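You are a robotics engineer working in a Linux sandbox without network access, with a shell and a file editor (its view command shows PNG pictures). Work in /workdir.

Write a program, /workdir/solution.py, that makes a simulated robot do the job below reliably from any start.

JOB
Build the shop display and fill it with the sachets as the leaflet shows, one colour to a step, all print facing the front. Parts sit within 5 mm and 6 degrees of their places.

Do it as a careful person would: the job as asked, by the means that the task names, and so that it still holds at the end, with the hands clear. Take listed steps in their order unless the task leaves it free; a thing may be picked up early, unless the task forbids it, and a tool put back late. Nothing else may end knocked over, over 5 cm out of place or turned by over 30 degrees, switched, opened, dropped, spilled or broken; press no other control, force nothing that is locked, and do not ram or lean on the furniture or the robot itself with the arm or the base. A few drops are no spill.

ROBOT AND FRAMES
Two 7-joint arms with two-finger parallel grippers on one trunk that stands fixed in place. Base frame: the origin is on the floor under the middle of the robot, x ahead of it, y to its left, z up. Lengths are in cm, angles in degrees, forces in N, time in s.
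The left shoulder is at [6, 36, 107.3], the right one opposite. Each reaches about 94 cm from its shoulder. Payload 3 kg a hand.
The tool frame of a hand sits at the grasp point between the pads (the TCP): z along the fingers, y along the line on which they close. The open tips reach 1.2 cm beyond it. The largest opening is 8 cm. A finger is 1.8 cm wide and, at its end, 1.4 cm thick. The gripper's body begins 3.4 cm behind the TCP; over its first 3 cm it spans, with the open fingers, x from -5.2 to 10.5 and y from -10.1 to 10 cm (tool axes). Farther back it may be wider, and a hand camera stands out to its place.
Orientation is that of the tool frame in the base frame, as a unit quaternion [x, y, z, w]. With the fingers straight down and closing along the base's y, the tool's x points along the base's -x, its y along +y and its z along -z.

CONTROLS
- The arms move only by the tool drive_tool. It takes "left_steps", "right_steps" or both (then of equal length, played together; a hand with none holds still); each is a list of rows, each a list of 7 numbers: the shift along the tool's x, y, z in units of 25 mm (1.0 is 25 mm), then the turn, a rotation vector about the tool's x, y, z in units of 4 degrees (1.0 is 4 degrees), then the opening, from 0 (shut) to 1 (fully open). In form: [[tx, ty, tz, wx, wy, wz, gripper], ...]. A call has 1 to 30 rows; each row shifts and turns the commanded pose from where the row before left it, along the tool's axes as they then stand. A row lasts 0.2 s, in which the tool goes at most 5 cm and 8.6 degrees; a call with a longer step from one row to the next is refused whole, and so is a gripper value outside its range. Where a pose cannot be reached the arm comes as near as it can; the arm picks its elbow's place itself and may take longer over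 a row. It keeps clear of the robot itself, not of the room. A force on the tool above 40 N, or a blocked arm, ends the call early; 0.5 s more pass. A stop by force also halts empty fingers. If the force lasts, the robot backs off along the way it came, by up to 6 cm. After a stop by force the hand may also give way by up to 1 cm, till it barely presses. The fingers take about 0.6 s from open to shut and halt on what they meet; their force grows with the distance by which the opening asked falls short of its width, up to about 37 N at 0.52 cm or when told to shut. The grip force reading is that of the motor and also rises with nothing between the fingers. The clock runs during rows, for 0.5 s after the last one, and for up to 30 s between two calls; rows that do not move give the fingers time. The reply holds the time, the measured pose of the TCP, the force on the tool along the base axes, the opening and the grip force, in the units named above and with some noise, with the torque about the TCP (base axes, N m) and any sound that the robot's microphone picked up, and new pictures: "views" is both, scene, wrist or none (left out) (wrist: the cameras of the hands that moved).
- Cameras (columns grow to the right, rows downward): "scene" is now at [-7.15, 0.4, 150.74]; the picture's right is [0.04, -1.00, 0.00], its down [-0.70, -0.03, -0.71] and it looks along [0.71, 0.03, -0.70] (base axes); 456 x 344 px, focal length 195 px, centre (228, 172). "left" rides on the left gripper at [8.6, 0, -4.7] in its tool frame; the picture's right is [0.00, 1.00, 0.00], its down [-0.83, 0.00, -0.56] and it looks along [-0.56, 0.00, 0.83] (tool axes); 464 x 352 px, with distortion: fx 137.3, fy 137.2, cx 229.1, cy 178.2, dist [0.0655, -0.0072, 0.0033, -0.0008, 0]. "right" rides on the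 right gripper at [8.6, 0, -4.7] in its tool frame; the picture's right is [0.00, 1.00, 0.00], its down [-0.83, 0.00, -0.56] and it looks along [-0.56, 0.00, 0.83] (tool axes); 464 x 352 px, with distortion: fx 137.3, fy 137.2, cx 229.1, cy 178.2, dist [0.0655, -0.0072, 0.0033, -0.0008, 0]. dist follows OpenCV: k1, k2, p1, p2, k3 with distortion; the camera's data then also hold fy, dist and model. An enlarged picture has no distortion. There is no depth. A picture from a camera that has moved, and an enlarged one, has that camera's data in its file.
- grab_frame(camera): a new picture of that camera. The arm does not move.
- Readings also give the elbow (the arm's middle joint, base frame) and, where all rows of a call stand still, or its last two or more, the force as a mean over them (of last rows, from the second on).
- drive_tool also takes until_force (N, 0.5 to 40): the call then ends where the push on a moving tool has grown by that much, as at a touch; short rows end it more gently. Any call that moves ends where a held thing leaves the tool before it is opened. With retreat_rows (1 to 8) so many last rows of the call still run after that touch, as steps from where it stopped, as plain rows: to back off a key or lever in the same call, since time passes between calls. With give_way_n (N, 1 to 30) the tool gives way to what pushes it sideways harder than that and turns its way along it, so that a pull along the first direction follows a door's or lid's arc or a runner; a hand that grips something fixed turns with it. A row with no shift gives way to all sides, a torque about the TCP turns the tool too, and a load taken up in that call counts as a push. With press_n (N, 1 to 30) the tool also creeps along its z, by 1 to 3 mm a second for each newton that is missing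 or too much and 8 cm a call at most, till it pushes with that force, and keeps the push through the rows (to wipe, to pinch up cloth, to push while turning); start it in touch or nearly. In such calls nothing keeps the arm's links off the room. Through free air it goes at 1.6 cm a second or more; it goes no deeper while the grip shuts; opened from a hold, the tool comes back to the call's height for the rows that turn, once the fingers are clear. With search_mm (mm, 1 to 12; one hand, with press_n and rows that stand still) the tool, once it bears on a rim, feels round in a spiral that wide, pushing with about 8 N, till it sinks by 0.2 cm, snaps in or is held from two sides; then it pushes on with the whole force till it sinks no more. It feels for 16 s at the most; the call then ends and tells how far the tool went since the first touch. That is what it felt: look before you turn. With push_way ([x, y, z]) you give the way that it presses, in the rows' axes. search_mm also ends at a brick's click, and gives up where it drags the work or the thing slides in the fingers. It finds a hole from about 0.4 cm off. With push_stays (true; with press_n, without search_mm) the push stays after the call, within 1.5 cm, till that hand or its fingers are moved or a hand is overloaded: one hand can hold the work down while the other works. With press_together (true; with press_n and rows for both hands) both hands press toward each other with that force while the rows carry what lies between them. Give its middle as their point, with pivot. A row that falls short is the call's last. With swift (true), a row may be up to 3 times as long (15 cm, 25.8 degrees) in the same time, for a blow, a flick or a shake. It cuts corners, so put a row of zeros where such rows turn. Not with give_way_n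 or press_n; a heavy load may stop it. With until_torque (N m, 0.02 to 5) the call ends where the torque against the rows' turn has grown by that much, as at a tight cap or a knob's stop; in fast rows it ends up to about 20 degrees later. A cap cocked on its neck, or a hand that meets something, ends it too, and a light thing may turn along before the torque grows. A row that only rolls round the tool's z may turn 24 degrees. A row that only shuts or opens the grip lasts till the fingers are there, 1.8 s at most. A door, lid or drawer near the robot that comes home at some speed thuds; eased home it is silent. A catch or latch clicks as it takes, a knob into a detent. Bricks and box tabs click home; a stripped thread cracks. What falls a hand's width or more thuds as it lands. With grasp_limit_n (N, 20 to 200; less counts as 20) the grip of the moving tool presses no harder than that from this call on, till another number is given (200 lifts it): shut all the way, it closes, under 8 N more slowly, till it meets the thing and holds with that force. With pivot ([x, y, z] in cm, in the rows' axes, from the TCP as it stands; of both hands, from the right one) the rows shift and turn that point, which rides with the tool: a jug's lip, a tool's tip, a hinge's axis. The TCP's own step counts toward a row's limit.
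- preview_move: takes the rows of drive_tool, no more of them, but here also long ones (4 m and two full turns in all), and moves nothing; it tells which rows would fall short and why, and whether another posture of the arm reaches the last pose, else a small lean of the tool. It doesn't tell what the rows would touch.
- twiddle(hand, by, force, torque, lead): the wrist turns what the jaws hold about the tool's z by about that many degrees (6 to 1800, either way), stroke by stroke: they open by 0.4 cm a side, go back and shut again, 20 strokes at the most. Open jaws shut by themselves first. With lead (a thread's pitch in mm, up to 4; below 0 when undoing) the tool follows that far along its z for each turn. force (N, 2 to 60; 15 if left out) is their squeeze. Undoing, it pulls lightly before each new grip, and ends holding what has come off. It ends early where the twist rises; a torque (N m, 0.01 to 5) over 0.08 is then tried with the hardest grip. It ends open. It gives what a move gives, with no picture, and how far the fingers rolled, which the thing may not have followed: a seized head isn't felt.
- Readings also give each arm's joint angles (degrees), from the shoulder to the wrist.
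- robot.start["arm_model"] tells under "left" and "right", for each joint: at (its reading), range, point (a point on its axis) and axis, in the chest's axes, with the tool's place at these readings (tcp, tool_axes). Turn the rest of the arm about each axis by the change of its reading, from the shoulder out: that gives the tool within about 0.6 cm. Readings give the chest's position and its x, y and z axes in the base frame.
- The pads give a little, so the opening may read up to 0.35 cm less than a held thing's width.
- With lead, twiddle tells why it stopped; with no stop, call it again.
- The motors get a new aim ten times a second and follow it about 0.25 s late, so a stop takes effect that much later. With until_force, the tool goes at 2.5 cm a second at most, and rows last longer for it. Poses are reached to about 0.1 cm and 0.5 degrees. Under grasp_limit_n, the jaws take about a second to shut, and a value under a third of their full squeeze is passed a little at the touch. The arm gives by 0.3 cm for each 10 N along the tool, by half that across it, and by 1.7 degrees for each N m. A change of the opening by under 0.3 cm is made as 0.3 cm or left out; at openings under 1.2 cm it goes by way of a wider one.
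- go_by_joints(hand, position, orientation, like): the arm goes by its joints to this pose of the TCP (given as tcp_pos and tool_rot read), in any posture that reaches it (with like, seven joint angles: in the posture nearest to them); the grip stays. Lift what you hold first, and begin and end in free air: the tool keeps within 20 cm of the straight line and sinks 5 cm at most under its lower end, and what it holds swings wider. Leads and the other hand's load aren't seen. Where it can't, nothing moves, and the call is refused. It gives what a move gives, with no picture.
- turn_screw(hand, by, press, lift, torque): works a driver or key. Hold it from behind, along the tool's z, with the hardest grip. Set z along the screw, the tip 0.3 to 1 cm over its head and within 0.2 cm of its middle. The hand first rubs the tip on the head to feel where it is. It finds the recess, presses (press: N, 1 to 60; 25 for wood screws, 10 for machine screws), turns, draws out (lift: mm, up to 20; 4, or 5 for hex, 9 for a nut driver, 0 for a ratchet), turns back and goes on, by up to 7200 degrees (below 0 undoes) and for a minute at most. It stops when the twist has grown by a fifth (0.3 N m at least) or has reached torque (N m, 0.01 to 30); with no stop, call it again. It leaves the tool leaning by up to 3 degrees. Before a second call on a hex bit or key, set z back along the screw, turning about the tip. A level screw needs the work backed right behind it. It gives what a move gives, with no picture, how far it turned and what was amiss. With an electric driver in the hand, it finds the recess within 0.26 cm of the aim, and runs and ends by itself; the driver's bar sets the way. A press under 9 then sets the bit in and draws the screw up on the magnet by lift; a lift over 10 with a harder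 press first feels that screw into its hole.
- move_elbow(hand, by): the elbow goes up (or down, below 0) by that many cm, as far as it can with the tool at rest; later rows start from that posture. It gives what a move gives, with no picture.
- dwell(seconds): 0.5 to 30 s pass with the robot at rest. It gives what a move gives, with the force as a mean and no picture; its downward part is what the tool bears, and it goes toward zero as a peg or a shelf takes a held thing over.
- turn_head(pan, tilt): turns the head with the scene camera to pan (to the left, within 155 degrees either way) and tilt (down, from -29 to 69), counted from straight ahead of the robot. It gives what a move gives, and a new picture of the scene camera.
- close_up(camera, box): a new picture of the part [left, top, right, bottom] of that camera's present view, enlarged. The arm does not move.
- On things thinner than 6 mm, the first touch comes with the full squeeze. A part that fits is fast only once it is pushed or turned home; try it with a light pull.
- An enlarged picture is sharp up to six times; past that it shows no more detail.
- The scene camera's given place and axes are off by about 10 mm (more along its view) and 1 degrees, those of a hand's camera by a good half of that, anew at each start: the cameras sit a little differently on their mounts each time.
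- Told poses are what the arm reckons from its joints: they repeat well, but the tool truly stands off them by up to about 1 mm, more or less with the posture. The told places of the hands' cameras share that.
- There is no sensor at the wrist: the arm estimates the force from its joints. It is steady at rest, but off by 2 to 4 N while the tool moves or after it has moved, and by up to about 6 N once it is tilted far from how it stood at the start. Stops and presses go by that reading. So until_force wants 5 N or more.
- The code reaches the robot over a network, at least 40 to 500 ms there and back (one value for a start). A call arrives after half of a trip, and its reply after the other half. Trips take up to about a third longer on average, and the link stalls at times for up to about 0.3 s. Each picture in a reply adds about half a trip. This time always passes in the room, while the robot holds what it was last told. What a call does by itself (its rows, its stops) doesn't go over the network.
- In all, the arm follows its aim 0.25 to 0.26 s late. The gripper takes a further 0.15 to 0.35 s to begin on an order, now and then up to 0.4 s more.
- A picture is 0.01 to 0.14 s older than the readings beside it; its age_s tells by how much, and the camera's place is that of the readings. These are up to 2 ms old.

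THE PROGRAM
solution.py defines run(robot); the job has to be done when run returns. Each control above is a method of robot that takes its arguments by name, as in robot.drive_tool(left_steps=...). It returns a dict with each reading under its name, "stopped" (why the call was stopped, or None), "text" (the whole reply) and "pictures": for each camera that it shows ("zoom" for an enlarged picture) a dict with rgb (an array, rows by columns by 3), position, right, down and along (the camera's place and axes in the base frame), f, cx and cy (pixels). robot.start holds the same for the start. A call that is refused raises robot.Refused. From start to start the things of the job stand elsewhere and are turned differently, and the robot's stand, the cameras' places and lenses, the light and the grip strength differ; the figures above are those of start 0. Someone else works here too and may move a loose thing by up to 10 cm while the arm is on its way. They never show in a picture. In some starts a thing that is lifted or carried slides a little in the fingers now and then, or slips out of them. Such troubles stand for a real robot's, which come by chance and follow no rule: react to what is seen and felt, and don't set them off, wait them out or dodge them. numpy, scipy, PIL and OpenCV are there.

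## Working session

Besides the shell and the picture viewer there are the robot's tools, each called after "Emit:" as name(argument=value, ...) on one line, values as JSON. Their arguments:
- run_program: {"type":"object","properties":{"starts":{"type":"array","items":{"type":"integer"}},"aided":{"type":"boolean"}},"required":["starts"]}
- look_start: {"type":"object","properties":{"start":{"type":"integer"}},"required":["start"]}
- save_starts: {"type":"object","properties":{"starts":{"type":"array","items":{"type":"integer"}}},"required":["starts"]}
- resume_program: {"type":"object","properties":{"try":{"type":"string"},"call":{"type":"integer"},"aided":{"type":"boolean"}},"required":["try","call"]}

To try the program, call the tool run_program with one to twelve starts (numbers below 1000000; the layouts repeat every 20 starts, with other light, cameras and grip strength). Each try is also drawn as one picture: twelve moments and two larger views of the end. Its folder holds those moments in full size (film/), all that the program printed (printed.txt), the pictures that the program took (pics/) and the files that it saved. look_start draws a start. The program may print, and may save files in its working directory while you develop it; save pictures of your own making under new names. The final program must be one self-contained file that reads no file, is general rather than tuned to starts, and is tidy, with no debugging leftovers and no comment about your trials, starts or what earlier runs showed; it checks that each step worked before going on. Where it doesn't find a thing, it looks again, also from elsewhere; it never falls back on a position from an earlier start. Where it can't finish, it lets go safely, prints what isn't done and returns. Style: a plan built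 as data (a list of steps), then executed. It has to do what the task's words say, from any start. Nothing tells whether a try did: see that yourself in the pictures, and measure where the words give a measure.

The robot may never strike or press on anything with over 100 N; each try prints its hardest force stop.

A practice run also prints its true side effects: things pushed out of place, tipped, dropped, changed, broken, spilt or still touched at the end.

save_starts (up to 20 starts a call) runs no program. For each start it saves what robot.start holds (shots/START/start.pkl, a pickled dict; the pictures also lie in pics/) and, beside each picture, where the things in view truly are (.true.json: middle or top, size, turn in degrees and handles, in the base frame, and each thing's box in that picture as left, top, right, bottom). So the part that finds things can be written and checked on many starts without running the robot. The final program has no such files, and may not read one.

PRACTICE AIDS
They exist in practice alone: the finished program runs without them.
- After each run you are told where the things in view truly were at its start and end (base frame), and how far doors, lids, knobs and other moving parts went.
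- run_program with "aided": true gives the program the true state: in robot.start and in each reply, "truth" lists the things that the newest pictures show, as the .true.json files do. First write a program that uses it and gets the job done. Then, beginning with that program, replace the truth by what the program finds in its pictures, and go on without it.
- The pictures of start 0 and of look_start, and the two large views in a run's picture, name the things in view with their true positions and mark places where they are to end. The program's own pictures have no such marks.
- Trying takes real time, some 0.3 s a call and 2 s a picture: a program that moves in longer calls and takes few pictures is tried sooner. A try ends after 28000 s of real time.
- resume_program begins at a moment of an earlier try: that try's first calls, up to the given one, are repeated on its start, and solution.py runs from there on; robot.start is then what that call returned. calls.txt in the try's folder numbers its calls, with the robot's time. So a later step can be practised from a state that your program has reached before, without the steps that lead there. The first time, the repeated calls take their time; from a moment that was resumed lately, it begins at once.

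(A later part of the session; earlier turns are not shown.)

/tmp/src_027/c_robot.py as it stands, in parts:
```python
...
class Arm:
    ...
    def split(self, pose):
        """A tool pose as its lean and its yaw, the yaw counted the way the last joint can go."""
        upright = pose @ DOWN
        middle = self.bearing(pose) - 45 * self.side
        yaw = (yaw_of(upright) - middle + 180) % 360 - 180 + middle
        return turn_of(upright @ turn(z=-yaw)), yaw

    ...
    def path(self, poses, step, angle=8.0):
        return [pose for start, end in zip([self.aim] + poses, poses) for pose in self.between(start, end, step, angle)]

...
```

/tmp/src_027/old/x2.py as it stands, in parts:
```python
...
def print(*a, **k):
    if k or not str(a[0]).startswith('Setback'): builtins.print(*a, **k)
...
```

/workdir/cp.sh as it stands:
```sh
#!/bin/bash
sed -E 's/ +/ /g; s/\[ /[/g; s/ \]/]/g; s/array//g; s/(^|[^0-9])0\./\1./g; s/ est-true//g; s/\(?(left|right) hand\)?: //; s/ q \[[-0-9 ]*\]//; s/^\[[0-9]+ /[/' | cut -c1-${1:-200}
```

```bash
cd /workdir && grep -E '^\[' runs/028_start107/log.txt | sed -n 571,640p | ./cp.sh 170
```

```text
[c490 s78] STEP 18 set in the right red sachet
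[c490 s79] sachet grip .41 7.0 3.6 6.5
[c490 s79] watch 52 38
[c491 s79] preview {'every row is in reach': ''}
[c492 s79] mv r [79.05 -35.36 86.91] err [.09 .01 .1] .3 F [-.2 -.2 1.5] w 3.64
[c493 s79] follow rack [.7, .69, .69] [.08 -.16 . . . -.16] 
[c493 s79] leans red sachet [(-3, -6), (-34, 8), (-32, 7), (-34, 3), (-34, 2), (-26, -1), (-7, -5), (-7, -6), (-6, -6), (5, -9)] <sachet [-.26 -2.82 -1.44] yaw -98.0 tilt
[c493 s79] look red sachet True .59 4.63 <sachet [-.26 -2.82 -1.44] yaw -98.0 tilt 38>
[c493 s80] sachet grip .42 13.0 1.9 6.5
[c494 s80] mv r [79.56 -35.55 86.94] err [.02 .04 .04] .3 F [-2.3 -.4 .4] w 1.93
[c495 s80] mv r [80.28 -35.6 82.54] err [-. .03 .1] .4 F [-1.4 . -.7] w 1.93
[c496 s80] mv r [80.28 -35.6 82.54] err [.01 .03 .08] .4 F [-1.6 -.6 .2] w .34
[c497 s80] mv r [79.97 -35.58 85.32] err [.09 -. .08] .4 F [-1.9 -1.7 -1.6] w .34
[c497 s80] drawn red sachet -1.6 .0
[c498 s80] preview {'every row is in reach': ''}
[c499 s80] mv r [63.3 -12.22 90.38] err [.03 .03 .02] .4 F [.9 -.2 .1] w .34
[c499 s80] watch 52 38
[c501 s80] follow base [.93] [-.03 .13 . . . .13] <base [.02 -.1 .] yaw -93.0 tilt 0>
[c501 s80] inhand [-. 1.42 .85 5.71 -. -.] [-10, -7] [.31, .54] <sachet [-.09 -2.06 -.54] yaw -93.0 tilt 38> <base [.03 -.08 .] yaw -93.0 tilt 0>
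[c501 s81] TROUBLE the red sachet does not hang in the hand as it should
[c502 s82] preview {'every row is in reach': ''}
[c503 s82] mv l [52. 62. 104.] err [-.29 -.07 .13] .5 F [-.5 -.2 .3] w 7.98
[c504 s82] mv l [52. 62. 104.] err [.01 -.04 .04] .3 F [.1 -.5 .3] w 7.98
[c505 s82] preview {'every row is in reach': ''}
[c506 s82] mv r [53. -28.58 91.63] err [.02 -. .05] .2 F [-.9 .7 1.2] w .34
[c507 s82] preview {'every row is in reach': ''}
[c508 s82] mv l [46.2 -7.41 103.31] err [-.1 -.01 .19] .1 F [-.2 .3 .6] w 7.98
[c510 s82] inspect red sachet [-1.26 -19.9 8.49 5.49] .57 [. -.14 8.48 95.86 -95.86 47.26] <sachet [-.17 -.07 1.6] yaw -150.0 tilt 37>
[c511 s83] preview {'every row is in reach': ''}
[c512 s83] mv r [53. -28.58 91.63] err [.06 .01 .03] .3 F [-.9 -1.4 .9] w .34
[c513 s83] preview {'every row is in reach': ''}
[c514 s83] mv l [42.83 -8.32 105.46] err [-.03 -. .15] .1 F [.4 -1.3 .6] w 7.98
[c516 s83] inspect red sachet [15.72 17.2 -11.2 9.68] .74 [. -.16 8.5 95.78 -95.78 47.33] <sachet [.23 -. 1.58] yaw 10.0 tilt 37>
[c517 s84] preview {'every row is in reach': ''}
[c518 s84] mv l [52. 62. 104.] err [-.01 -.06 -.13] .3 F [-.4 1.8 .3] w 7.98
[c519 s84] preview {'every row is in reach': ''}
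[c520 s84] preview {'every row is in reach': ''}
[c520 s84] handover red sachet False .3 [. . .75 -. -. -90.] [53.15 9.93 92.32 -93.3 91.17 65.71] 62.66 65.46 30
[c521 s84] preview {'every row is in reach': ''}
[c522 s84] mv r [53.15 9.93 92.32] err [-.11 .03 -.09] .4 F [1. 1.2 -.9] w .34
[c523 s84] preview {'every row is in reach': ''}
[c524 s84] mv l [52.41 33.32 98.43] err [-.01 -.03 .03] .2 F [-2.2 -.7 .2] w 2.32
[c525 s84] mv l [52.41 23.32 98.43] err [.01 .02 -.03] .3 F [-1.2 .7 .4] w 2.32
[c528 s85] mv l [52.57 21.42 97.54] err [-.01 . .] .2 F [-1.1 .4 1.2] w 2.32
[c529 s85] mv l [52.79 16.86 95.49] err [.01 -.02 .02] .2 F [-.4 . .6] w 2.32
[c530 s85] mv l [52.79 16.86 95.49] err [-.04 -.01 .02] .2 F [-.3 -.1 .4] w .36
[c531 s85] mv r [53.11 9.94 92.29] err [-.08 .02 -.06] .5 F [.1 2.7 .6] w 2.35
[c532 s85] mv r [54.53 -7.02 95.97] err [-.07 .01 .07] .4 F [1.5 1.7 -.7] w 2.35
[c533 s85] preview {'every row is in reach': ''}
[c534 s85] mv r [52. -62. 104.] err [.09 .04 .21] .5 F [.7 -2.1 .1] w 2.35
[c535 s85] preview {'every row is in reach': ''}
[c536 s85] preview {'every row is in reach': ''}
[c536 s85] handover red sachet True .3 [. . 9.67 127.28 -127.28 .] [53.9 17.79 94.08 77.44 66.53 -79.4] 88.97 91.03 84
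[c537 s85] preview {'every row is in reach': ''}
[c538 s85] mv l [53.9 17.79 94.08] err [-.01 .02 -.] .3 F [-2.6 -1.4 1.] w .36
[c539 s85] preview {'every row is in reach': ''}
[c540 s85] mv r [50.62 -7.77 93.85] err [-.1 -.06 -.08] .5 F [1.1 2.7 1.6] w 2.35
[c541 s85] mv r [50.62 2.23 93.85] err [-.14 -.02 -.08] .6 F [. .8 .3] w 2.35
[c544 s86] mv r [50.98 4.15 93.85] err [-.12 -.02 -.02] .5 F [3.1 1.5 .8] w 2.35
[c545 s86] mv r [52.01 9.05 93.95] err [-.1 .08 -.06] .4 F [1. 1.2 1.2] w 2.35
[c546 s86] mv r [52.01 9.05 93.95] err [-.09 .07 -.06] .4 F [.8 1.3 1.3] w .0
[c547 s86] mv r [52.01 9.05 93.95] err [-.1 .07 -.06] .5 F [.8 1.1 1.3] w 1.99
[c548 s86] mv r [50.36 -8.78 93.79] err [-.05 .02 .08] .5 F [1.4 1.9 1.4] w 1.99
[c549 s86] preview {'every row is in reach': ''}
[c550 s86] mv r [52. -62. 104.] err [.16 .07 .26] .3 F [-1.3 1.3 .4] w 1.99
[c551 s86] mv r [52. -62. 104.] err [-.07 . -.04] .3 F [-2.6 -.4 1.] w 1.99
[c551 s86] TROUBLE the right hand did not get hold of the red sachet
[c552 s87] preview {'every row is in reach': ''}
[c553 s87] mv l [53. 13.42 91.63] err [-.03 .03 -.02] .2 F [-.5 -.1 1.] w .36
[c554 s87] preview {'every row is in reach': ''}
```

```bash
cd /workdir && grep -E '^\[' runs/028_start107/log.txt | sed -n 69,250p | grep -v "preview\|mv . \[52\. \|mv . \[ *52\. " | ./cp.sh 150 | head -110; ls runs/028_start107 | head -40
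```

```text
[c74 s16] STEP 7 set in the left side
[c74 s17] watch 52 38
[c76 s17] mv l [52.01 10.85 98.43] err [.06 -. .02] .0 F [-1.6 -1.2 .4] w 8.01
[c78 s17] mv r [78.13 -45.37 85.71] err [.06 -.05 .02] .3 F [-2.5 -1.6 -.4] w 2.16
[c79 s17] follow rack [.8] [-.02 .04 . . . -.09] 
[c79 s17] look side True .94 85.07 <side [-.12 -.04 .01] yaw -93.0 tilt 0>
[c80 s18] mv r [78.08 -45.29 85.71] err [.13 -.02 .04] .2 F [-.1 -2.4 .3] w 2.16
[c81 s18] mv r [78.07 -45.33 81.2] err [.04 -.03 -.04] .3 F [-.9 -1.7 1.8] w 2.16
[c82 s18] mv r [78.07 -45.33 81.2] err [.05 -. -.02] .2 F [-1. -1.4 1.7] w .59
[c83 s18] mv r [78.07 -45.33 84.4] err [.09 -.06 -.01] .1 F [-.9 -.1 -1.6] w .5
[c83 s18] drawn side -1.6 -.09
[c85 s18] mv r [71.43 2.15 83.88] err [4.08 -28.63 9.53] .2 F [-1.1 -1.9 -.6] w .0 STOP row 13 the held thing left the tool
[c85 s18] TROUBLE the side slipped out of the fingers
[c91 s19] mv r [61.44 -35.3 104.78] err [-.03 .04 -.01] .2 F [-.5 -1.1 -.3] w 7.95
[c94 s19] mv r [71.44 -40.3 104.78] err [-.03 -.04 -.05] .2 F [-1.9 -2.1 -.2] w 7.95
[c97 s19] mv r [78.44 -31.3 104.78] err [.05 .01 .] .1 F [-1.7 -.3 1.3] w 7.95
[c100 s19] mv r [78.44 -21.3 104.78] err [.05 .03 .04] .1 F [-2. -1.3 .1] w 7.95
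[c103 s19] mv r [71.44 -12.3 104.78] err [.03 -.01 -.04] .1 F [-2. -1.2 .6] w 7.95
[c106 s19] mv r [61.44 -17.3 104.78] err [.01 -.01 -.02] .2 F [.1 -1.1 1.7] w 7.95
[c109 s19] mv r [69.44 -26.3 104.78] err [-.04 -.05 -.02] .2 F [-1.7 -1.4 .3] w 7.95
[c110 s19] follow base [.9] [-.07 -.08 . . . -.18] <base [.05 .06 .] yaw -93.0 tilt 0>
[c110 s19] follow rack [.66, .51, .47] [.02 -.02 . . . -.03] 
[c110 s19] search side -122.59 .26 [81.94 -24.08 80.79 9.16 111.27 -139.46] <side [9.72 9.69 4.29] yaw -93.0 tilt 37>
[c112 s20] mv r [61.44 -35.3 110.5] err [-.03 .04 .02] .2 F [-.1 -.3 .7] w 7.95
[c115 s20] mv r [71.44 -40.3 110.5] err [.03 -.01 -.04] .1 F [-1.2 -.6 -.6] w 7.95
[c118 s20] mv r [78.44 -31.3 110.5] err [-.01 -. .05] .1 F [-1.6 -1.5 .3] w 7.95
[c121 s20] mv r [78.44 -21.3 110.5] err [.03 -.02 .02] .1 F [-1.2 -1.1 -.2] w 7.95
[c124 s20] mv r [71.44 -12.3 110.5] err [.03 .03 -.02] .1 F [-1.6 -1.4 .3] w 7.95
[c127 s20] mv r [61.44 -17.3 110.5] err [-.03 .01 -.05] .2 F [.1 -.7 -1.] w 7.95
[c130 s20] mv r [69.44 -26.3 110.5] err [.01 .04 .01] .2 F [-1.8 -.9 1.6] w 7.95
[c131 s20] follow base [.91] [.07 .02 . . . .09] <base [-.03 -.01 .] yaw -93.0 tilt 0>
[c131 s20] follow rack [.62, .64, .63] [.04 .04 . . . -.07] 
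[c131 s20] search side 261.85 .77 [71.58 -43.94 72.83 -37.88 .87 -3.28] <side [-.02 -.02 -.02] yaw -93.0 tilt 37>
[c132 s21] grip side right 2.88 (0, 42, 1.35, .38, .56) [3.13 -. 9.2 . -180. -.] 4.12 3.31
[c134 s21] mv r [75.12 -36.13 83.95] err [.1 .01 .04] .4 F [.2 -.9 -.2] w 3.36
[c135 s21] look side True .64 16.4 <side [-.07 .01 -.02] yaw -93.0 tilt 37>
[c136 s22] mv r [75.06 -36.09 83.95] err [.05 -.01 .07] .2 F [-1.8 -1.5 .3] w 3.36
[c137 s22] mv r [74.92 -38.85 80.4] err [.3 .8 1.63] .8 F [-2.1 -2.9 1.3] w 3.36 STOP row 9 touch
[c138 s22] mv r [75.22 -38.05 82.03] err [. .05 .] .0 F [-1.6 -2.7 1.9] w 3.36
[c139 s22] mv r [75.06 -36.09 83.95] err [-.05 -.01 -.11] .4 F [-1.1 -1.3 -.6] w 3.36
[c140 s22] mv r [75.06 -36.09 88.95] err [.03 .01 -.04] .4 F [-1.2 -.6 .2] w 3.36
[c140 s22] TROUBLE the side was not caught by the fingers
[c144 s23] mv r [60.81 -48.96 102.5] err [.09 .07 .] .3 F [-.7 -2.3 .8] w 8.01
[c147 s23] mv r [70.81 -53.96 102.5] err [-.04 -.05 -.05] .3 F [-.9 -.3 -.4] w 8.01
[c150 s23] mv r [77.81 -44.96 102.5] err [.01 -.01 -.06] .3 F [-2.3 -2.2 -.1] w 8.01
[c153 s23] mv r [77.81 -34.96 102.5] err [-.02 -.06 -.1] .3 F [-1. -.1 -.3] w 8.01
[c156 s23] mv r [70.81 -25.96 102.5] err [.03 -.04 -.08] .3 F [-1.5 -.7 .] w 8.01
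[c159 s23] mv r [60.81 -30.96 102.5] err [.02 -.03 -.01] .3 F [1.4 -1.3 -1.3] w 8.01
[c162 s23] mv r [68.81 -39.96 102.5] err [.02 -.03 .] .3 F [-1.6 .3 -.9] w 8.01
[c163 s23] follow rack [.65, .65, .65] [-.06 -.03 . . . .06] 
[c163 s23] search side 301.83 .79 [71.56 -43.95 72.76 -36.27 .75 -3.3] <side [-.05 .03 -.08] yaw -93.0 tilt 35>
[c164 s24] grip side right 2.89 (0, 42, 1.35, .38, .56) [3.13 -. 9.2 -. 180. .] 5.74 3.31
[c166 s24] mv r [75.07 -36.45 84.1] err [-. -.05 .01] .2 F [-.3 -2.7 1.4] w 3.33
[c167 s24] look side True .67 21.56 <side [-.06 .02 -.08] yaw -93.0 tilt 35>
[c168 s25] mv r [75.04 -36.45 84.1] err [.02 -.06 .03] .3 F [-.4 -2.7 1.3] w 3.33
[c169 s25] mv r [74.92 -39.11 80.47] err [.17 .29 1.33] .8 F [-1.9 -1.1 1.3] w 3.33 STOP row 9 touch
[c170 s25] mv r [75.09 -38.82 81.8] err [.01 .08 .05] .2 F [-.4 .3 1.2] w 3.33
[c171 s25] mv r [75.04 -36.45 84.1] err [-.04 .04 -.06] .4 F [.3 -1.1 .] w 3.33
[c172 s25] mv r [75.04 -36.45 89.1] err [.03 .06 .01] .2 F [-1.1 -.3 -.5] w 3.33
[c172 s25] TROUBLE the side was not caught by the fingers
[c176 s26] mv r [60.82 -49.15 102.5] err [.1 .11 -.04] .3 F [-1.3 -2. 1.] w 8.01
[c179 s26] mv r [70.82 -54.15 102.5] err [.02 .1 .] .3 F [-.5 -.3 .6] w 8.01
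[c182 s26] mv r [77.82 -45.15 102.5] err [.04 .08 -.06] .3 F [-2.5 -2.2 -.3] w 8.01
[c185 s26] mv r [77.82 -35.15 102.5] err [-.01 .04 -.06] .3 F [-.9 -1.5 .1] w 8.01
[c188 s26] mv r [70.82 -26.15 102.5] err [-.03 .04 -.02] .3 F [.3 -2. .2] w 8.01
[c191 s26] mv r [60.82 -31.15 102.5] err [.02 -.02 .] .3 F [.1 -1.1 1.4] w 8.01
[c194 s26] mv r [68.82 -40.15 102.5] err [. . -.01] .3 F [.5 -.3 .1] w 8.01
[c195 s26] follow rack [.64, .64, .64] [. -.01 . . . .02] 
[c195 s26] search side 302.88 .78 [71.57 -43.93 72.8 -33.66 .51 -3.22] <side [-.07 .02 .03] yaw -93.0 tilt 33>
[c196 s27] grip side right 1.94 (0, 30, 1.35, .37, .56) [3.13 -. 9.2 -. 180. -.] 3.68 2.97
[c198 s27] mv r [75.01 -36.79 84.42] err [-. -.1 -.03] .4 F [-.7 .3 -.7] w 3.0
[c199 s27] look side True .75 32.18 <side [-.09 .05 .03] yaw -93.0 tilt 33>
[c200 s28] mv r [74.99 -36.75 84.42] err [-.05 -.01 -.05] .3 F [-.6 -1.1 -.8] w 3.0
[c201 s28] mv r [74.88 -39.24 80.67] err [.07 .55 1.43] .4 F [-1.1 -.5 .8] w 3.0 STOP row 8 touch
[c202 s28] mv r [74.95 -38.69 82.1] err [. .03 .01] .1 F [-1.2 -.6 -.9] w 3.0
[c203 s28] mv r [74.99 -36.75 84.42] err [.05 -. -.03] .3 F [-.2 . -.7] w 3.0
[c204 s28] mv r [74.99 -36.75 89.42] err [.02 .08 -.05] .1 F [-1.8 -.3 .4] w 3.0
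[c204 s28] TROUBLE the side was not caught by the fingers
[c208 s29] mv r [60.78 -49.32 102.5] err [.01 -.03 -.05] .2 F [-1.3 -1.3 1.1] w 8.01
[c211 s29] mv r [70.78 -54.32 102.5] err [.02 -.04 .03] .2 F [-.7 -.2 .5] w 8.01
[c214 s29] mv r [77.78 -45.32 102.5] err [.03 -.05 .02] .2 F [-1.6 -2.7 -.1] w 8.01
[c217 s29] mv r [77.78 -35.32 102.5] err [.02 -.02 -.01] .2 F [-1.8 -2. .9] w 8.01
[c220 s29] mv r [70.78 -26.32 102.5] err [.03 -.04 -.03] .2 F [-.1 .2 -.1] w 8.01
[c223 s29] mv r [60.78 -31.32 102.5] err [.01 -.05 .] .3 F [-.8 -1.3 -1.] w 8.01
[c226 s29] mv r [68.78 -40.32 102.5] err [.01 -.02 .01] .3 F [.1 -.9 -.2] w 8.01
[c227 s29] follow rack [.68, .68, .68] [.01 .01 . . . -.01] 
[c227 s29] search side 328.54 .8 [71.57 -43.94 72.77 -32.62 .57 -3.28] <side [-.07 .01 -.04] yaw -93.0 tilt 32>
[c228 s30] grip side right 1.75 (0, 30, 1.35, .44, .56) [3.13 -. 9.2 -. -180. .] 2.65 2.97
[c230 s30] mv r [75.03 -37.02 84.51] err [-.05 .03 -.06] .2 F [-.9 -.2 1.6] w 2.94
[c231 s30] look side True .77 33.66 <side [-.1 .05 -.04] yaw -93.0 tilt 32>
[c232 s31] mv r [74.99 -36.97 84.51] err [-. -.03 -.05] .2 F [-1.1 -.1 1.7] w 2.94
[c233 s31] mv r [74.88 -39.4 80.72] err [-.06 -.08 .05] .2 F [-1.1 .8 .1] w 2.94
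[c234 s31] mv r [74.88 -39.4 80.72] err [.11 -.24 .55] 1.0 F [-1.3 -3.1 8.5] w 1.04
[c235 s31] mv r [74.88 -39.4 83.22] err [-.04 -.09 -.01] .5 F [-1. -1.8 -.2] w .59
[c237 s31] mv r [53. -28.5 96.05] err [-.03 -.03 .04] .2 F [-2.8 -2.3 -.8] w .59
[c239 s31] mv l [42.54 -9.44 108.45] err [.09 -.02 .02] .3 F [-1. -.7 .3] w 8.01
[c241 s31] inspect side [157.08] .82 [2.94 -. 9.06 . 179.45 -.] <side [.07 -.06 -.05] yaw -60.0 tilt 1>
[c243 s32] mv r [53. -28.5 96.05] err [-.02 -.03 .06] .3 F [.2 . 1.4] w .59
[c245 s32] mv l [48.31 -7.3 109.15] err [.04 .09 -.06] .3 F [-.5 -.7 .1] w 8.01
[c247 s32] inspect side [105.81] .65 [2.85 -. 9.04 . 179.75 -.] <side [-.06 -.06 -.04] yaw 100.0 tilt 1>
[c251 s33] mv r [71.15 2.09 86.68] err [-.02 -.01 -.01] .4 F [-1. -1.7 .8] w .59
[c252 s33] mv r [71.15 2.09 84.34] err [-.07 .02 .02] .1 F [-1.1 -1.8 .] w .59
[c252 s33] watch 52 38
[c256 s33] follow base [.98] [.01 -. . . . .22] <base [.04 . .] yaw -93.0 tilt 0>
[c256 s33] inhand [-.24 . -.04 . .02 .] [40, 36] [.64, .56] <side [-.06 .05 -.06] yaw -93.0 tilt 0> <base [-.09 .04 .] yaw -93.0 tilt 0>
[c257 s34] mv r [71.33 2.12 83.61] err [-.08 -.05 .02] .3 F [-2.7 -.7 -.2] w .59
[c258 s34] mv r [71.28 2.16 82.37] err [-.01 -. -.03] .3 F [-1.6 -1. -1.1] w .59
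[c258 s34] entry side 0 True .66 [.06 .03 -.02] [-1.6 -1. -1.1]
[c259 s34] mv r [71.28 2.16 81.47] err [.01 -. .25] .3 F [-1.4 -.5 5.4] w .59
[c259 s34] seat [.08 .03 .03 -.11 -.08 -.25] [-1.4 -.5 5.4]
calls.txt
dbg.pkl
film
film.png
log.txt
pics
printed.txt
solution.py
```

```bash
cd /workdir && grep -E '^\[' runs/028_start107/log.txt | sed -n 1022,1050p | grep -v "preview" | ./cp.sh 200; ls runs/028_start107/pics | sed -n '1,3p;60,64p' ; ls runs/028_start107/pics | wc -l; cat mont.py | head -30
```

```text
[c884 s133] STEP 24 set in the right blue sachet
[c884 s134] sachet grip -.25 2.0 2.3 2.0
[c884 s134] watch 52 38
[c886 s134] mv r [68.24 -34.68 86.9] err [.02 -.03 .03] .2 F [-2.2 -2. 1.4] w 2.32
[c887 s134] follow rack [.59, .59, .59] [.04 -.15 . . . .04] 
[c887 s134] leans orange sachet [(2, 5), (-25, 8), (-5, 6), (-4, 5), (-10, 2), (-3, 0), (-9, -2), (-10, -2), (-14, -5), (-12, -7)] <sachet [-1.76 -6.83 -.31] yaw 153.0 tilt 101>
[c887 s134] leans blue sachet [(-2, -10), (-19, 7), (-19, 7), (-22, 3), (-21, 3), (-21, 2), (-12, -3), (-14, -4), (4, -7), (-1, -6)] <sachet [.89 -6.92 -.32] yaw 153.0 tilt 101>
[c887 s134] look blue sachet True .61 4.38 <sachet [.89 -6.92 -.32] yaw 153.0 tilt 101>
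[c887 s135] sachet grip -.2 2.0 2.3 2.0
[c889 s135] mv r [68.43 -34.9 87.06] err [.09 -.04 .1] .3 F [-1.5 -1.1 .7] w 1.93
[c890 s135] mv r [68.43 -34.9 84.06] err [-.05 -.06 -.01] .2 F [-.8 -1.7 .5] w 1.93
[c891 s135] mv r [66.56 -34.73 83.9] err [-. . -.01] .3 F [-.4 -2.8 .1] w 1.93
[c892 s135] mv r [68.43 -34.9 87.06] err [-.05 -.03 .01] .3 F [.5 -.5 -.9] w 1.93
[c894 s135] mv r [68.64 -34.85 86.97] err [.05 -.03 -.04] .4 F [. -1.7 -1.2] w 1.93
[c895 s135] follow rack [.59, .6, .6] [.02 .03 . . . .05] 
[c895 s135] leans orange sachet [(-2, -1), (-24, 9), (-6, 7), (-11, 5), (-8, 1), (-6, -1), (-6, -1), (-11, -3), (-15, -7), (-14, -9)] <sachet [-2.23 -6.72 -.29] yaw 153.0 tilt 101>
[c895 s135] leans blue sachet [(3, -6), (-22, 9), (-24, 4), (-24, 4), (-22, 4), (-13, -2), (-11, -2), (-14, -4), (-1, -6), (-10, -7)] <sachet [.99 -6.9 -.31] yaw 153.0 tilt 101>
[c895 s135] look blue sachet True .41 -1.05 <sachet [.99 -6.9 -.31] yaw 153.0 tilt 101>
[c895 s136] sachet grip .35 2.0 1.9 2.0
[c896 s136] mv r [69.76 -34.9 87.09] err [-.02 .03 .] .4 F [-2. -2.1 -1.5] w 1.93
[c897 s136] mv r [70. -34.91 82.59] err [-.09 -.02 -.04] .4 F [-2.2 -1.1 .7] w 1.93
[c898 s136] mv r [70. -34.91 82.59] err [-.09 -.02 -.04] .4 F [-2.2 -1.2 .8] w .0
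[c899 s136] mv r [70. -34.91 82.59] err [-.09 -.02 -.03] .4 F [-2.3 -1.3 1.] w 1.9
[c900 s136] mv r [69.76 -34.9 87.09] err [-.08 .02 .] .4 F [.1 -1.3 1.1] w 1.9
[c901 s136] mv r [69.76 -34.9 92.09] err [-.02 .01 .] .4 F [-.6 .2 -.7] w 1.9
000_left.json
000_left.png
000_right.json
1008_zoom.png
1017_zoom.json
1017_zoom.png
1020_zoom.json
1020_zoom.png
468
import sys
from PIL import Image
out=sys.argv[1]; cols=int(sys.argv[2]); sc=float(sys.argv[3]); fs=sys.argv[4:]
ims=[Image.open(f).convert('RGB') for f in fs]
ims=[i.resize((int(i.width*sc),int(i.height*sc)),Image.LANCZOS) for i in ims]
w=max(i.width for i in ims);h=max(i.height for i in ims)
rows=(len(ims)+cols-1)//cols
M=Image.new('RGB',(w*cols,h*rows))
for k,i in enumerate(ims): M.paste(i,((k%cols)*w,(k//cols)*h))
M.save(out)
```

```bash
cd /workdir && cat src/f_finder.py
```

```text
# ---------------------------------------------------------------------------- finding things


class Finder(Workplace):
    """Finds the things at the start, and again whenever one of them is not where it was."""

    def overview(self):
        return self.cameras.shoot("scene", [(x, y, TABLE) for x in (42, 100) for y in (-58, 62)])

    def find_carrier(self, carrier, shot):
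        """Finds the base, the rack or the tray, with what it carries, in a wide picture."""
        parts = self.group(carrier)[1:]
        boxes = boxes_of(carrier.kind, None)[:1 if carrier is self.rack else None]
        boxes += [(limits + self.seats[part][1][:3, 3], colour) for part in parts
                  if part is self.header or carrier is self.base for limits, colour in boxes_of(part.kind, part.colour)]
        lies = [shift(z=TABLE) @ turn(z=yaw) for yaw in range(-16, 17, 4)]
        whole = Thing(carrier.kind, boxes=boxes)
        x, y, _ = sweep(shot, whole, [], lies, ((45, 95), (-50, 55)), 1.0)[0][:3, 3]
        carrier.pose = sweep(shot, whole, [], lies, (around(x, 3), around(y, 3)), 0.5)[0]
        for part in parts:
            part.pose = carrier.pose @ self.seats[part][1]
        self.refit([shot], carrier, 1.0)

    def refit(self, shots, carrier, reach=0.0):
        """Fits a carrier and its parts anew. Returns how well the pictures bear that out."""
        group = self.group(carrier)
        if reach:
            seek(shots, Play(group, 0.6 * reach * FLAT), self.scene, 2 * reach)
        plays = [Play(group, 0.4 * FLAT)] + [Play([part], SEATED[part.kind]) for part in group[1:]]
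        fit(shots, group, plays, self.scene, (0.35, 0.15, 0.08))
        return support(shots, carrier, self.scene)

    def follow(self, shots, carrier):
        """Fits a carrier ever more widely round its known place, and keeps the best. Returns whether it is there."""
        group, results = self.group(carrier), []
        before = [thing.pose for thing in group]
        for reach in (0.0, 1.0, 3.0):
            results.append((self.refit(shots, carrier, reach), [thing.pose for thing in group]))
            for thing, pose in zip(group, before):
                thing.pose = pose
            if results[-1][0] > 0.72:
                break
        rating, poses = max(results, key=lambda result: result[0])
        dlog("follow", carrier, [round(r, 2) for r, _ in results], ps(inverse(before[0]) @ poses[0]), dtruth(carrier))  #D
        if rating > 0.55:
            for thing, pose in zip(group, poses):
                thing.pose = pose
        return rating > 0.55

    def find_leans(self, shots, sachets):
        """Tries other leans for those of some seated sachets that the pictures do not show as fitted."""
        for sachet in (each for each in sachets if support(shots, each, self.scene) < 0.7):
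            carrier, seat = self.seats[sachet]
            results = [(evidence(shots, sachet, self.scene) + 4, sachet.pose)]
            for lean in range(-8, 9, 2):
                sachet.pose = carrier.pose @ seat @ leaning(lean)
                fit(shots, [sachet], [Play([sachet], SEATED["sachet"])], self.scene)
                results.append((evidence(shots, sachet, self.scene), sachet.pose))
            sachet.pose = max(results, key=lambda result: result[0])[1]
            dlog("leans", sachet, [(round(r), round(turn_of(inverse(carrier.pose) @ p)[1])) for r, p in results], dtruth(sachet))  #D

    def locate(self, arm, carrier):
        """Makes sure of where a carrier stands; if it is not there, searches the table for it."""
        for attempt in range(4):
            self.view(arm, carrier.centre, yaw_of(carrier.pose) - 15 * attempt * arm.side, 35, 36, 10)
            found = self.follow([self.cameras.shoot(arm.name, outline(*self.group(carrier)), 3)], carrier)
            dsnap("locate")  #D
            if found:
                return
            for each in self.arms:
                self.park(each)
            self.find_carrier(carrier, self.overview())
        raise Trouble(f"the {carrier} is not to be found")

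    def survey(self):
        """Finds the three carriers with the head's camera."""
        for arm in self.arms:
            self.park(arm)
        self.cameras.turn_head(0, 45)
        wide, shots = self.overview(), []
        for carrier in self.carriers:
            self.find_carrier(carrier, wide)
            shots.append(self.cameras.shoot("scene", outline(*self.group(carrier)), 3))
            self.refit(shots[-1:], carrier, 1.0)
        plays = [Play(self.group(carrier), 4 * FLAT) for carrier in self.carriers]
        plays.append(MountPlay(self.cameras.mounts, "scene", (1.2, 1.2, 2.5, 1.2, 1.2, 1.2)))
        fit(shots, [*self.carriers, self.header, *self.sides], plays, self.scene, (0.8, 0.4, 0.2, 0.1))
        leaflet = Thing("obstacle", shift(*self.tray.pose[:3, 3]), boxes=[box((19, 30), 28, (0, 26), "white")])
        self.keep_out = [leaflet]
        dlog("survey", ps(self.cameras.mounts["scene"]), [(ps(c.pose), round(support(shots, c, self.scene), 2)) for c in self.carriers])  #D
        dsnap("survey")  #D

    def calibrate(self, hand):
        """Looks at the base from several sides, to learn how a hand's camera sits on its mount."""
        arm, shots, plays = self.cameras.arms[hand], [], []
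        self.park(arm.partner)
        self.cameras.mounts[hand] = np.eye(4)
        mount = MountPlay(self.cameras.mounts, hand, [0.6] * 3 + [0.7] * 3)
        for yaw, slant, distance, lean in ((-20, 35, 34, 10), (40, 30, 32, 0), (100, 30, 32, 0), (52, 55, 42, 25)):
            self.view(arm, carry(self.base.pose, (-2, 0, 2)), -yaw * arm.side, slant, distance, lean)
            shots.append(self.cameras.shoot(hand, outline(self.base), 1.0 if shots else 3.0))
            shots[-1].subject = self.base
            plays.append(ShotPlay(shots[-1:], [0.06] * 3 + [0.08] * 3))
            if len(shots) == 1 and arm is self.left:
                seek(shots, Play([self.base], (1.5, 1.5, 0.3, 0, 0, 2)), self.scene, 4)
                self.base.pose[2, 3] = TABLE
            fit(shots, [self.base], [Play([self.base], FLAT), mount], self.scene, (0.8, 0.4, 0.2, 0.08))
        close = self.cameras.shoot(hand, outline(fingertips(arm.pose, OPEN)), 0.7)
        close.subject, close.robot_parts = fingertips(arm.pose, OPEN), []
        plays += [Play([self.base], FLAT), mount]
        fit(shots + [close], [self.base, close.subject], plays, self.scene, (0.3, 0.15, 0.08, 0.05))
        dlog("calib", arm.name, ps(self.cameras.mounts[arm.name]), ps(self.base.pose), [round(support([s], self.base, self.scene), 2) for s in shots], support([close], close.subject, []), dtruth(self.base))  #D
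        dsnap("calib")  #D
        if min(support([shot], self.base, self.scene) for shot in shots) < 0.5:
            self.park(arm)
            self.find_carrier(self.base, self.overview())
            raise Trouble(f"the {hand} camera does not show the base where it was expected")

    def calibrate_head(self):
        """Sets the head camera's mount by the base, and moves what it has found along with it."""
        self.park(self.left)
        shot = self.cameras.shoot("scene", outline(self.base), 5)
        known = self.base.pose
        seek([shot], Play([self.base], 1.5 * FLAT), self.scene, 4)
        fit([shot], [self.base], [Play([self.base], FLAT)], self.scene)
        correction = known @ inverse(self.base.pose)
        self.cameras.mounts["scene"] = inverse(shot.told) @ correction @ shot.pose
        for thing in self.scene + self.keep_out:
            if thing.pose is not None:
                thing.pose = correction @ thing.pose

    def colours_at(self, shot, part, points):
        """The colours that a picture shows at those of some points on a part's front that are in view."""
        things = [part] + [t for t in self.scene if t is not part and t.pose is not None] + shot.robot_parts
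        eye, pixels = shot.pose[:3, 3], shot.project(carry(part.pose, points))[0]
        in_view = shot.shows(pixels) & (cast(eye, shot.rays(pixels), things)[1] == 0)
        return shot.read(pixels[None])[0][in_view & (carry(inverse(part.pose), eye)[0] < 0)]

    def lettering(self, shots, part):
        """How plainly the pictures show the fine strokes of letters where a tag has them, on the scale of evidence."""
        line = [(-0.2, y, z) for z in (2.65, 2.95) for y in np.linspace(-2.8, 2.8, 40)]
        seen = [self.colours_at(shot, part, line)[:, 0] for shot in shots if part.kind == "tag"]
        return sum(150 * min(np.median(np.abs(each[2:] - each[:-2])) - 0.04, 0.12) for each in seen if len(each) > 25)

    def sort_colours(self, shots, parts, points, names):
        """Gives each of some parts the one of the named colours that suits it best."""
        seen = [np.concatenate([self.colours_at(shot, part, points) for shot in shots]) for part in parts]
        if min(map(len, seen)) < 10:
            raise Trouble(f"the colour of a {parts[0].kind} is hidden")
        seen = np.array([np.median(each, axis=0) for each in seen])
        wanted = features([COLOURS[name] for name in names])
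        costs = (((seen - seen.mean(0))[:, None] - (wanted - wanted.mean(0))) ** 2).sum(2)
        for part, number in zip(parts, linear_sum_assignment(costs)[1]):
            part.dress(names[number])

    def read_rack(self):
        """Finds the rack precisely, and the colour of each sachet."""
        shots = []
        self.locate(self.right, self.rack)
        for y, slant in ((4, 42), (-12, 32)):
            self.view(self.right, carry(self.rack.pose, (0, y, 10)), yaw_of(self.rack.pose), slant, 30, 5)
            shots.append(self.cameras.shoot("right", outline(*self.group(self.rack)), 1.5))
        if not self.follow(shots, self.rack):
            raise Trouble("the rack is not where it was")
        band = [(-0.06, y, z) for y in np.linspace(-3.8, 3.8, 15) for z in (8.2, 8.5, 9.0, 9.9)]
        self.sort_colours(shots, self.sachets, band, STEP_COLOURS * 2)
        self.refit(shots, self.rack)
        dlog("rack", ps(self.rack.pose), [s.colour for s in self.sachets], [round(support(shots, p, self.scene), 2) for p in self.group(self.rack)])  #D
        dsnap("rack")  #D

    def read_tray(self):
        """Finds the tray precisely, the rails on it and which tag is which."""
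        shots = []
        self.locate(self.left, self.tray)
        for y in (9, -7):
            self.view(self.left, carry(self.tray.pose, (0, y, 2)), yaw_of(self.tray.pose), 25, 34)
            area = carry(self.tray.pose, list(itertools.product((-22, 16), (-16, 20), [1])))
            shots.append(self.cameras.shoot("left", area))
        if not self.follow(shots, self.tray):
            raise Trouble("the tray is not where it was")
        face = [(-0.2, y, z) for y in np.linspace(-3, 3, 13) for z in (3.3, 3.6, 3.9)]
        self.sort_colours(shots, self.tags, face, ("white", "black"))
        x, y, _ = self.tray.pose[:3, 3]
        lies = [shift(z=TABLE + FLOOR) @ turn(z=yaw_of(self.tray.pose) + 90 + yaw) for yaw in range(-21, 22, 3)]
        area = around(x + 2, 6), around(y, 14)
        poses = sweep(shots[0], self.rails[0], self.scene, lies, area, 0.4, len(self.rails))
        for rail, pose in zip(self.rails, poses):
            rail.pose = pose
        for rail in self.rails:
            seek(shots, Play([rail], (0.2, 0.5, 0, 0, 0, 1.5)), self.scene, 1.2)
        fit(shots, self.rails, [Play([rail], 0.4 * FLAT) for rail in self.rails], self.scene)
        dlog("tray", ps(self.tray.pose), [t.colour for t in self.tags], [round(support(shots, p, self.scene), 2) for p in self.rails + self.tags])  #D
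        dsnap("tray")  #D
        for rail in [rail for rail in self.rails if support(shots, rail, self.scene) < 0.65]:
            self.lost[rail], rail.pose = self.tray.pose, None

    def front_views(self, arm):
        """Pictures of the display from the front left and the front right."""
        self.park(arm.partner)
        shots = []
        for yaw in (35, -25):
            self.view(arm, carry(self.base.pose, (0, 0, 10)), yaw_of(self.base.pose) - yaw * arm.side, 52, 36, 15)
            shots.append(self.cameras.shoot(arm.name, np.r_[outline(self.base), carry(self.base.pose, [(6, 0, 24)])]))
        return shots

    def ring(self, arm, centre, height):
        """Pictures of a place on the table from all round above it."""
        arm.opening, shots = OPEN, []
        tool = turn(y=-8) @ DOWN
        for x, y in ((-20, -9), (-10, -14), (-3, -5), (-3, 5), (-10, 14), (-20, 9), (-12, 0)):
            self.hover(arm, shift(*centre + (x, y, height) - (tool @ arm.camera)[:3, 3]) @ tool)
            shots.append(self.cameras.shoot(arm.name, [centre + (0, 0, 4)], 18))
        return shots

    def settle(self, shots, part, pose):
        """Fits a loose part from a first guess. Returns the evidence that is not owed to a twin, and the pose."""
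        part.pose = pose
        play = Play([part], (1, 1, 1, 6, 6, 6), pose @ shift(*part.middle))
        fit(shots[::2], [part], [play], self.scene, (0.5, 0.25, 0.1))
        others = [thing for thing in self.scene if thing is not part and thing.pose is not None]
        twins = [other for other in others if other.kind == part.kind and clearance(other, part) < 1]
        if any(gap(twin.pose, part.pose @ flip)[0] < 0.7 and gap(twin.pose, part.pose @ flip)[1] < 16
               for twin in twins for flip in part.flips()):
            return -np.inf, part.pose
        owed = sum(evidence(shots, twin, others) - evidence(shots, twin, self.scene) for twin in twins)
        return evidence(shots, part, self.scene) + 0.5 * self.lettering(shots, part) - max(owed, 0), part.pose

    def level(self, shots, part):
        """Takes a part as lying flat on the table or on a carrier, if it nearly does and the pictures allow it."""
        fitted, rating = part.pose, evidence(shots, part, self.scene)
        normal = fitted[:3, np.abs(fitted[2, :3]).argmax()]
        upright = turn(*np.degrees(np.cross(normal, (0, 0, np.sign(normal[2])))))
        flat = shift(*part.centre) @ upright @ shift(*-part.centre) @ fitted
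        rise = min(TABLE + np.array([0, FLOOR, 2.0, 2.6]) - carry(flat, part.corners)[:, 2].min(), key=abs)
        if abs(normal[2]) > 0.992 and abs(rise) < 0.35:
            part.pose = shift(z=rise) @ flat
            fit(shots, [part], [Play([part], 0.4 * FLAT, shift(*part.centre))], self.scene)
            dlog("level", part, rating, evidence(shots, part, self.scene), rise, gap(flat, fitted)[1])  #D
            if evidence(shots, part, self.scene) < 0.8 * rating or room(part, self.scene) < -0.25:
                part.pose = fitted

    def search(self, part):
        """Searches for a part round its last known place, in whatever way it may lie."""
        last = self.lost[part]
        x, y, z = carry(last, part.middle)
        for ahead, aside, height in ((0, 0, 34), (0, 0, 42), (-16, 0, 36), (0, 20, 36), (0, -20, 36), (16, 0, 36)):
            centre = np.array([x + ahead, y + aside, TABLE])
            arm = self.left if centre[1] > 3 else self.right
            self.park(arm.partner)
            shots = self.ring(arm, centre, max(height, min(z + part.radius - TABLE + 6, 42)))
            for carrier in self.carriers:
                if np.linalg.norm(carrier.centre - centre) < 26:
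                    self.follow(shots[::3], carrier)
            guesses = poses_in_cloud(unexplained(edge_cloud(shots, centre), self.scene), part) + [last]
            if part in self.holders:
                guesses.append(self.holders[part][0].pose @ self.holders[part][1])
            _, pose = max((self.settle(shots, part, guess) for guess in guesses), key=lambda each: each[0])
            flipped = [self.settle(shots, part, pose @ flip) for flip in part.flips()]
            rating, part.pose = max(flipped, key=lambda each: each[0])
            dlog("search", part, rating, support(shots, part, self.scene), ps(part.pose), dtruth(part))  #D
            dsnap("ring", part=self.scene.index(part), centre=centre)  #D
            if rating > 45 and support(shots, part, self.scene) > 0.62:
                del self.lost[part]
                self.level(shots, part)
                self.unread.discard(part)
                if sum(each > rating - 10 for each, _ in flipped) > (2 if part.kind == "rail" else 1):
                    self.unread.add(part)
                if part in self.holders and self.sits_at(part, self.holders[part][0].pose @ self.holders[part][1]):
                    self.seats[part] = self.holders[part]
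                return
            part.pose = None
        raise Trouble(f"the {part} is not to be found")

    @staticmethod
    def sits_at(part, seat):
        """Whether a part is home in a slot; a rail may be so either way round."""
        if part.kind == "rail" and part.pose[:3, 0] @ seat[:3, 0] < 0:
            part.pose = part.pose @ turn(z=180)
        distance, angle = gap(part.pose, seat, (0, 0, 1))
        return distance < 0.4 and angle < (11 if part.kind in ("sachet", "side") else 6) and abs(
            part.pose[2, 0 if part.kind == "side" else 1]) < 0.03
```

```bash
cd /workdir && ls runs/028_start107/pics | grep png | sort -n | awk '{printf "%s ", $1}' | cut -c1-1200; python3 - <<'E'
import glob,os,re
from PIL import Image
fs=sorted(glob.glob('runs/028_start107/pics/*.png'),key=lambda f:int(os.path.basename(f).split('_')[0]))
def near(n): return min(fs,key=lambda f:abs(int(os.path.basename(f).split('_')[0])-n))
sel=[near(n) for n in (113,128,131,887)]
print(sel)
ims=[Image.open(f).convert('RGB').resize((600,450)) for f in sel]
M=Image.new('RGB',(1200,900))
for k,i in enumerate(ims): M.paste(i,((k%2)*600,(k//2)*450))
M.save('pics/m.png')
E
```

```text
000_left.png 000_right.png 000_scene.png 006_scene.png 007_zoom.png 008_zoom.png 009_zoom.png 010_zoom.png 014_zoom.png 017_zoom.png 021_zoom.png 024_zoom.png 025_zoom.png 029_zoom.png 032_zoom.png 036_zoom.png 039_zoom.png 046_zoom.png 049_zoom.png 053_zoom.png 056_zoom.png 057_zoom.png 061_zoom.png 064_zoom.png 068_zoom.png 075_zoom.png 078_zoom.png 089_zoom.png 095_zoom.png 112_zoom.png 115_zoom.png 118_zoom.png 121_zoom.png 125_zoom.png 128_zoom.png 131_zoom.png 135_zoom.png 138_zoom.png 141_zoom.png 144_zoom.png 148_zoom.png 151_zoom.png 154_zoom.png 159_zoom.png 170_zoom.png 173_zoom.png 176_zoom.png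 179_zoom.png 182_zoom.png 186_zoom.png 189_zoom.png 194_zoom.png 205_zoom.png 208_zoom.png 211_zoom.png 214_zoom.png 217_zoom.png 220_zoom.png 224_zoom.png 229_zoom.png 240_zoom.png 243_zoom.png 246_zoom.png 249_zoom.png 252_zoom.png 255_zoom.png 258_zoom.png 263_zoom.png 272_zoom.png 273_zoom.png 279_zoom.png 280_zoom.png 289_zoom.png 290_zoom.png 297_zoom.png 298_zoom.png 301_zoom.png 304_zoom.png 314_zoom.png 315_zoom.png 322_zoom.png 323_zoom.png 330_zoom.png 337_zoom.png 338_zoom.png 346_zoom.png 347_zoom.png 351_zoom.png 358_zoom.png 359_zoom.png 367_zoom.png 368_zoom.png 3
['runs/028_start107/pics/112_zoom.png', 'runs/028_start107/pics/128_zoom.png', 'runs/028_start107/pics/131_zoom.png', 'runs/028_start107/pics/883_zoom.png']
```

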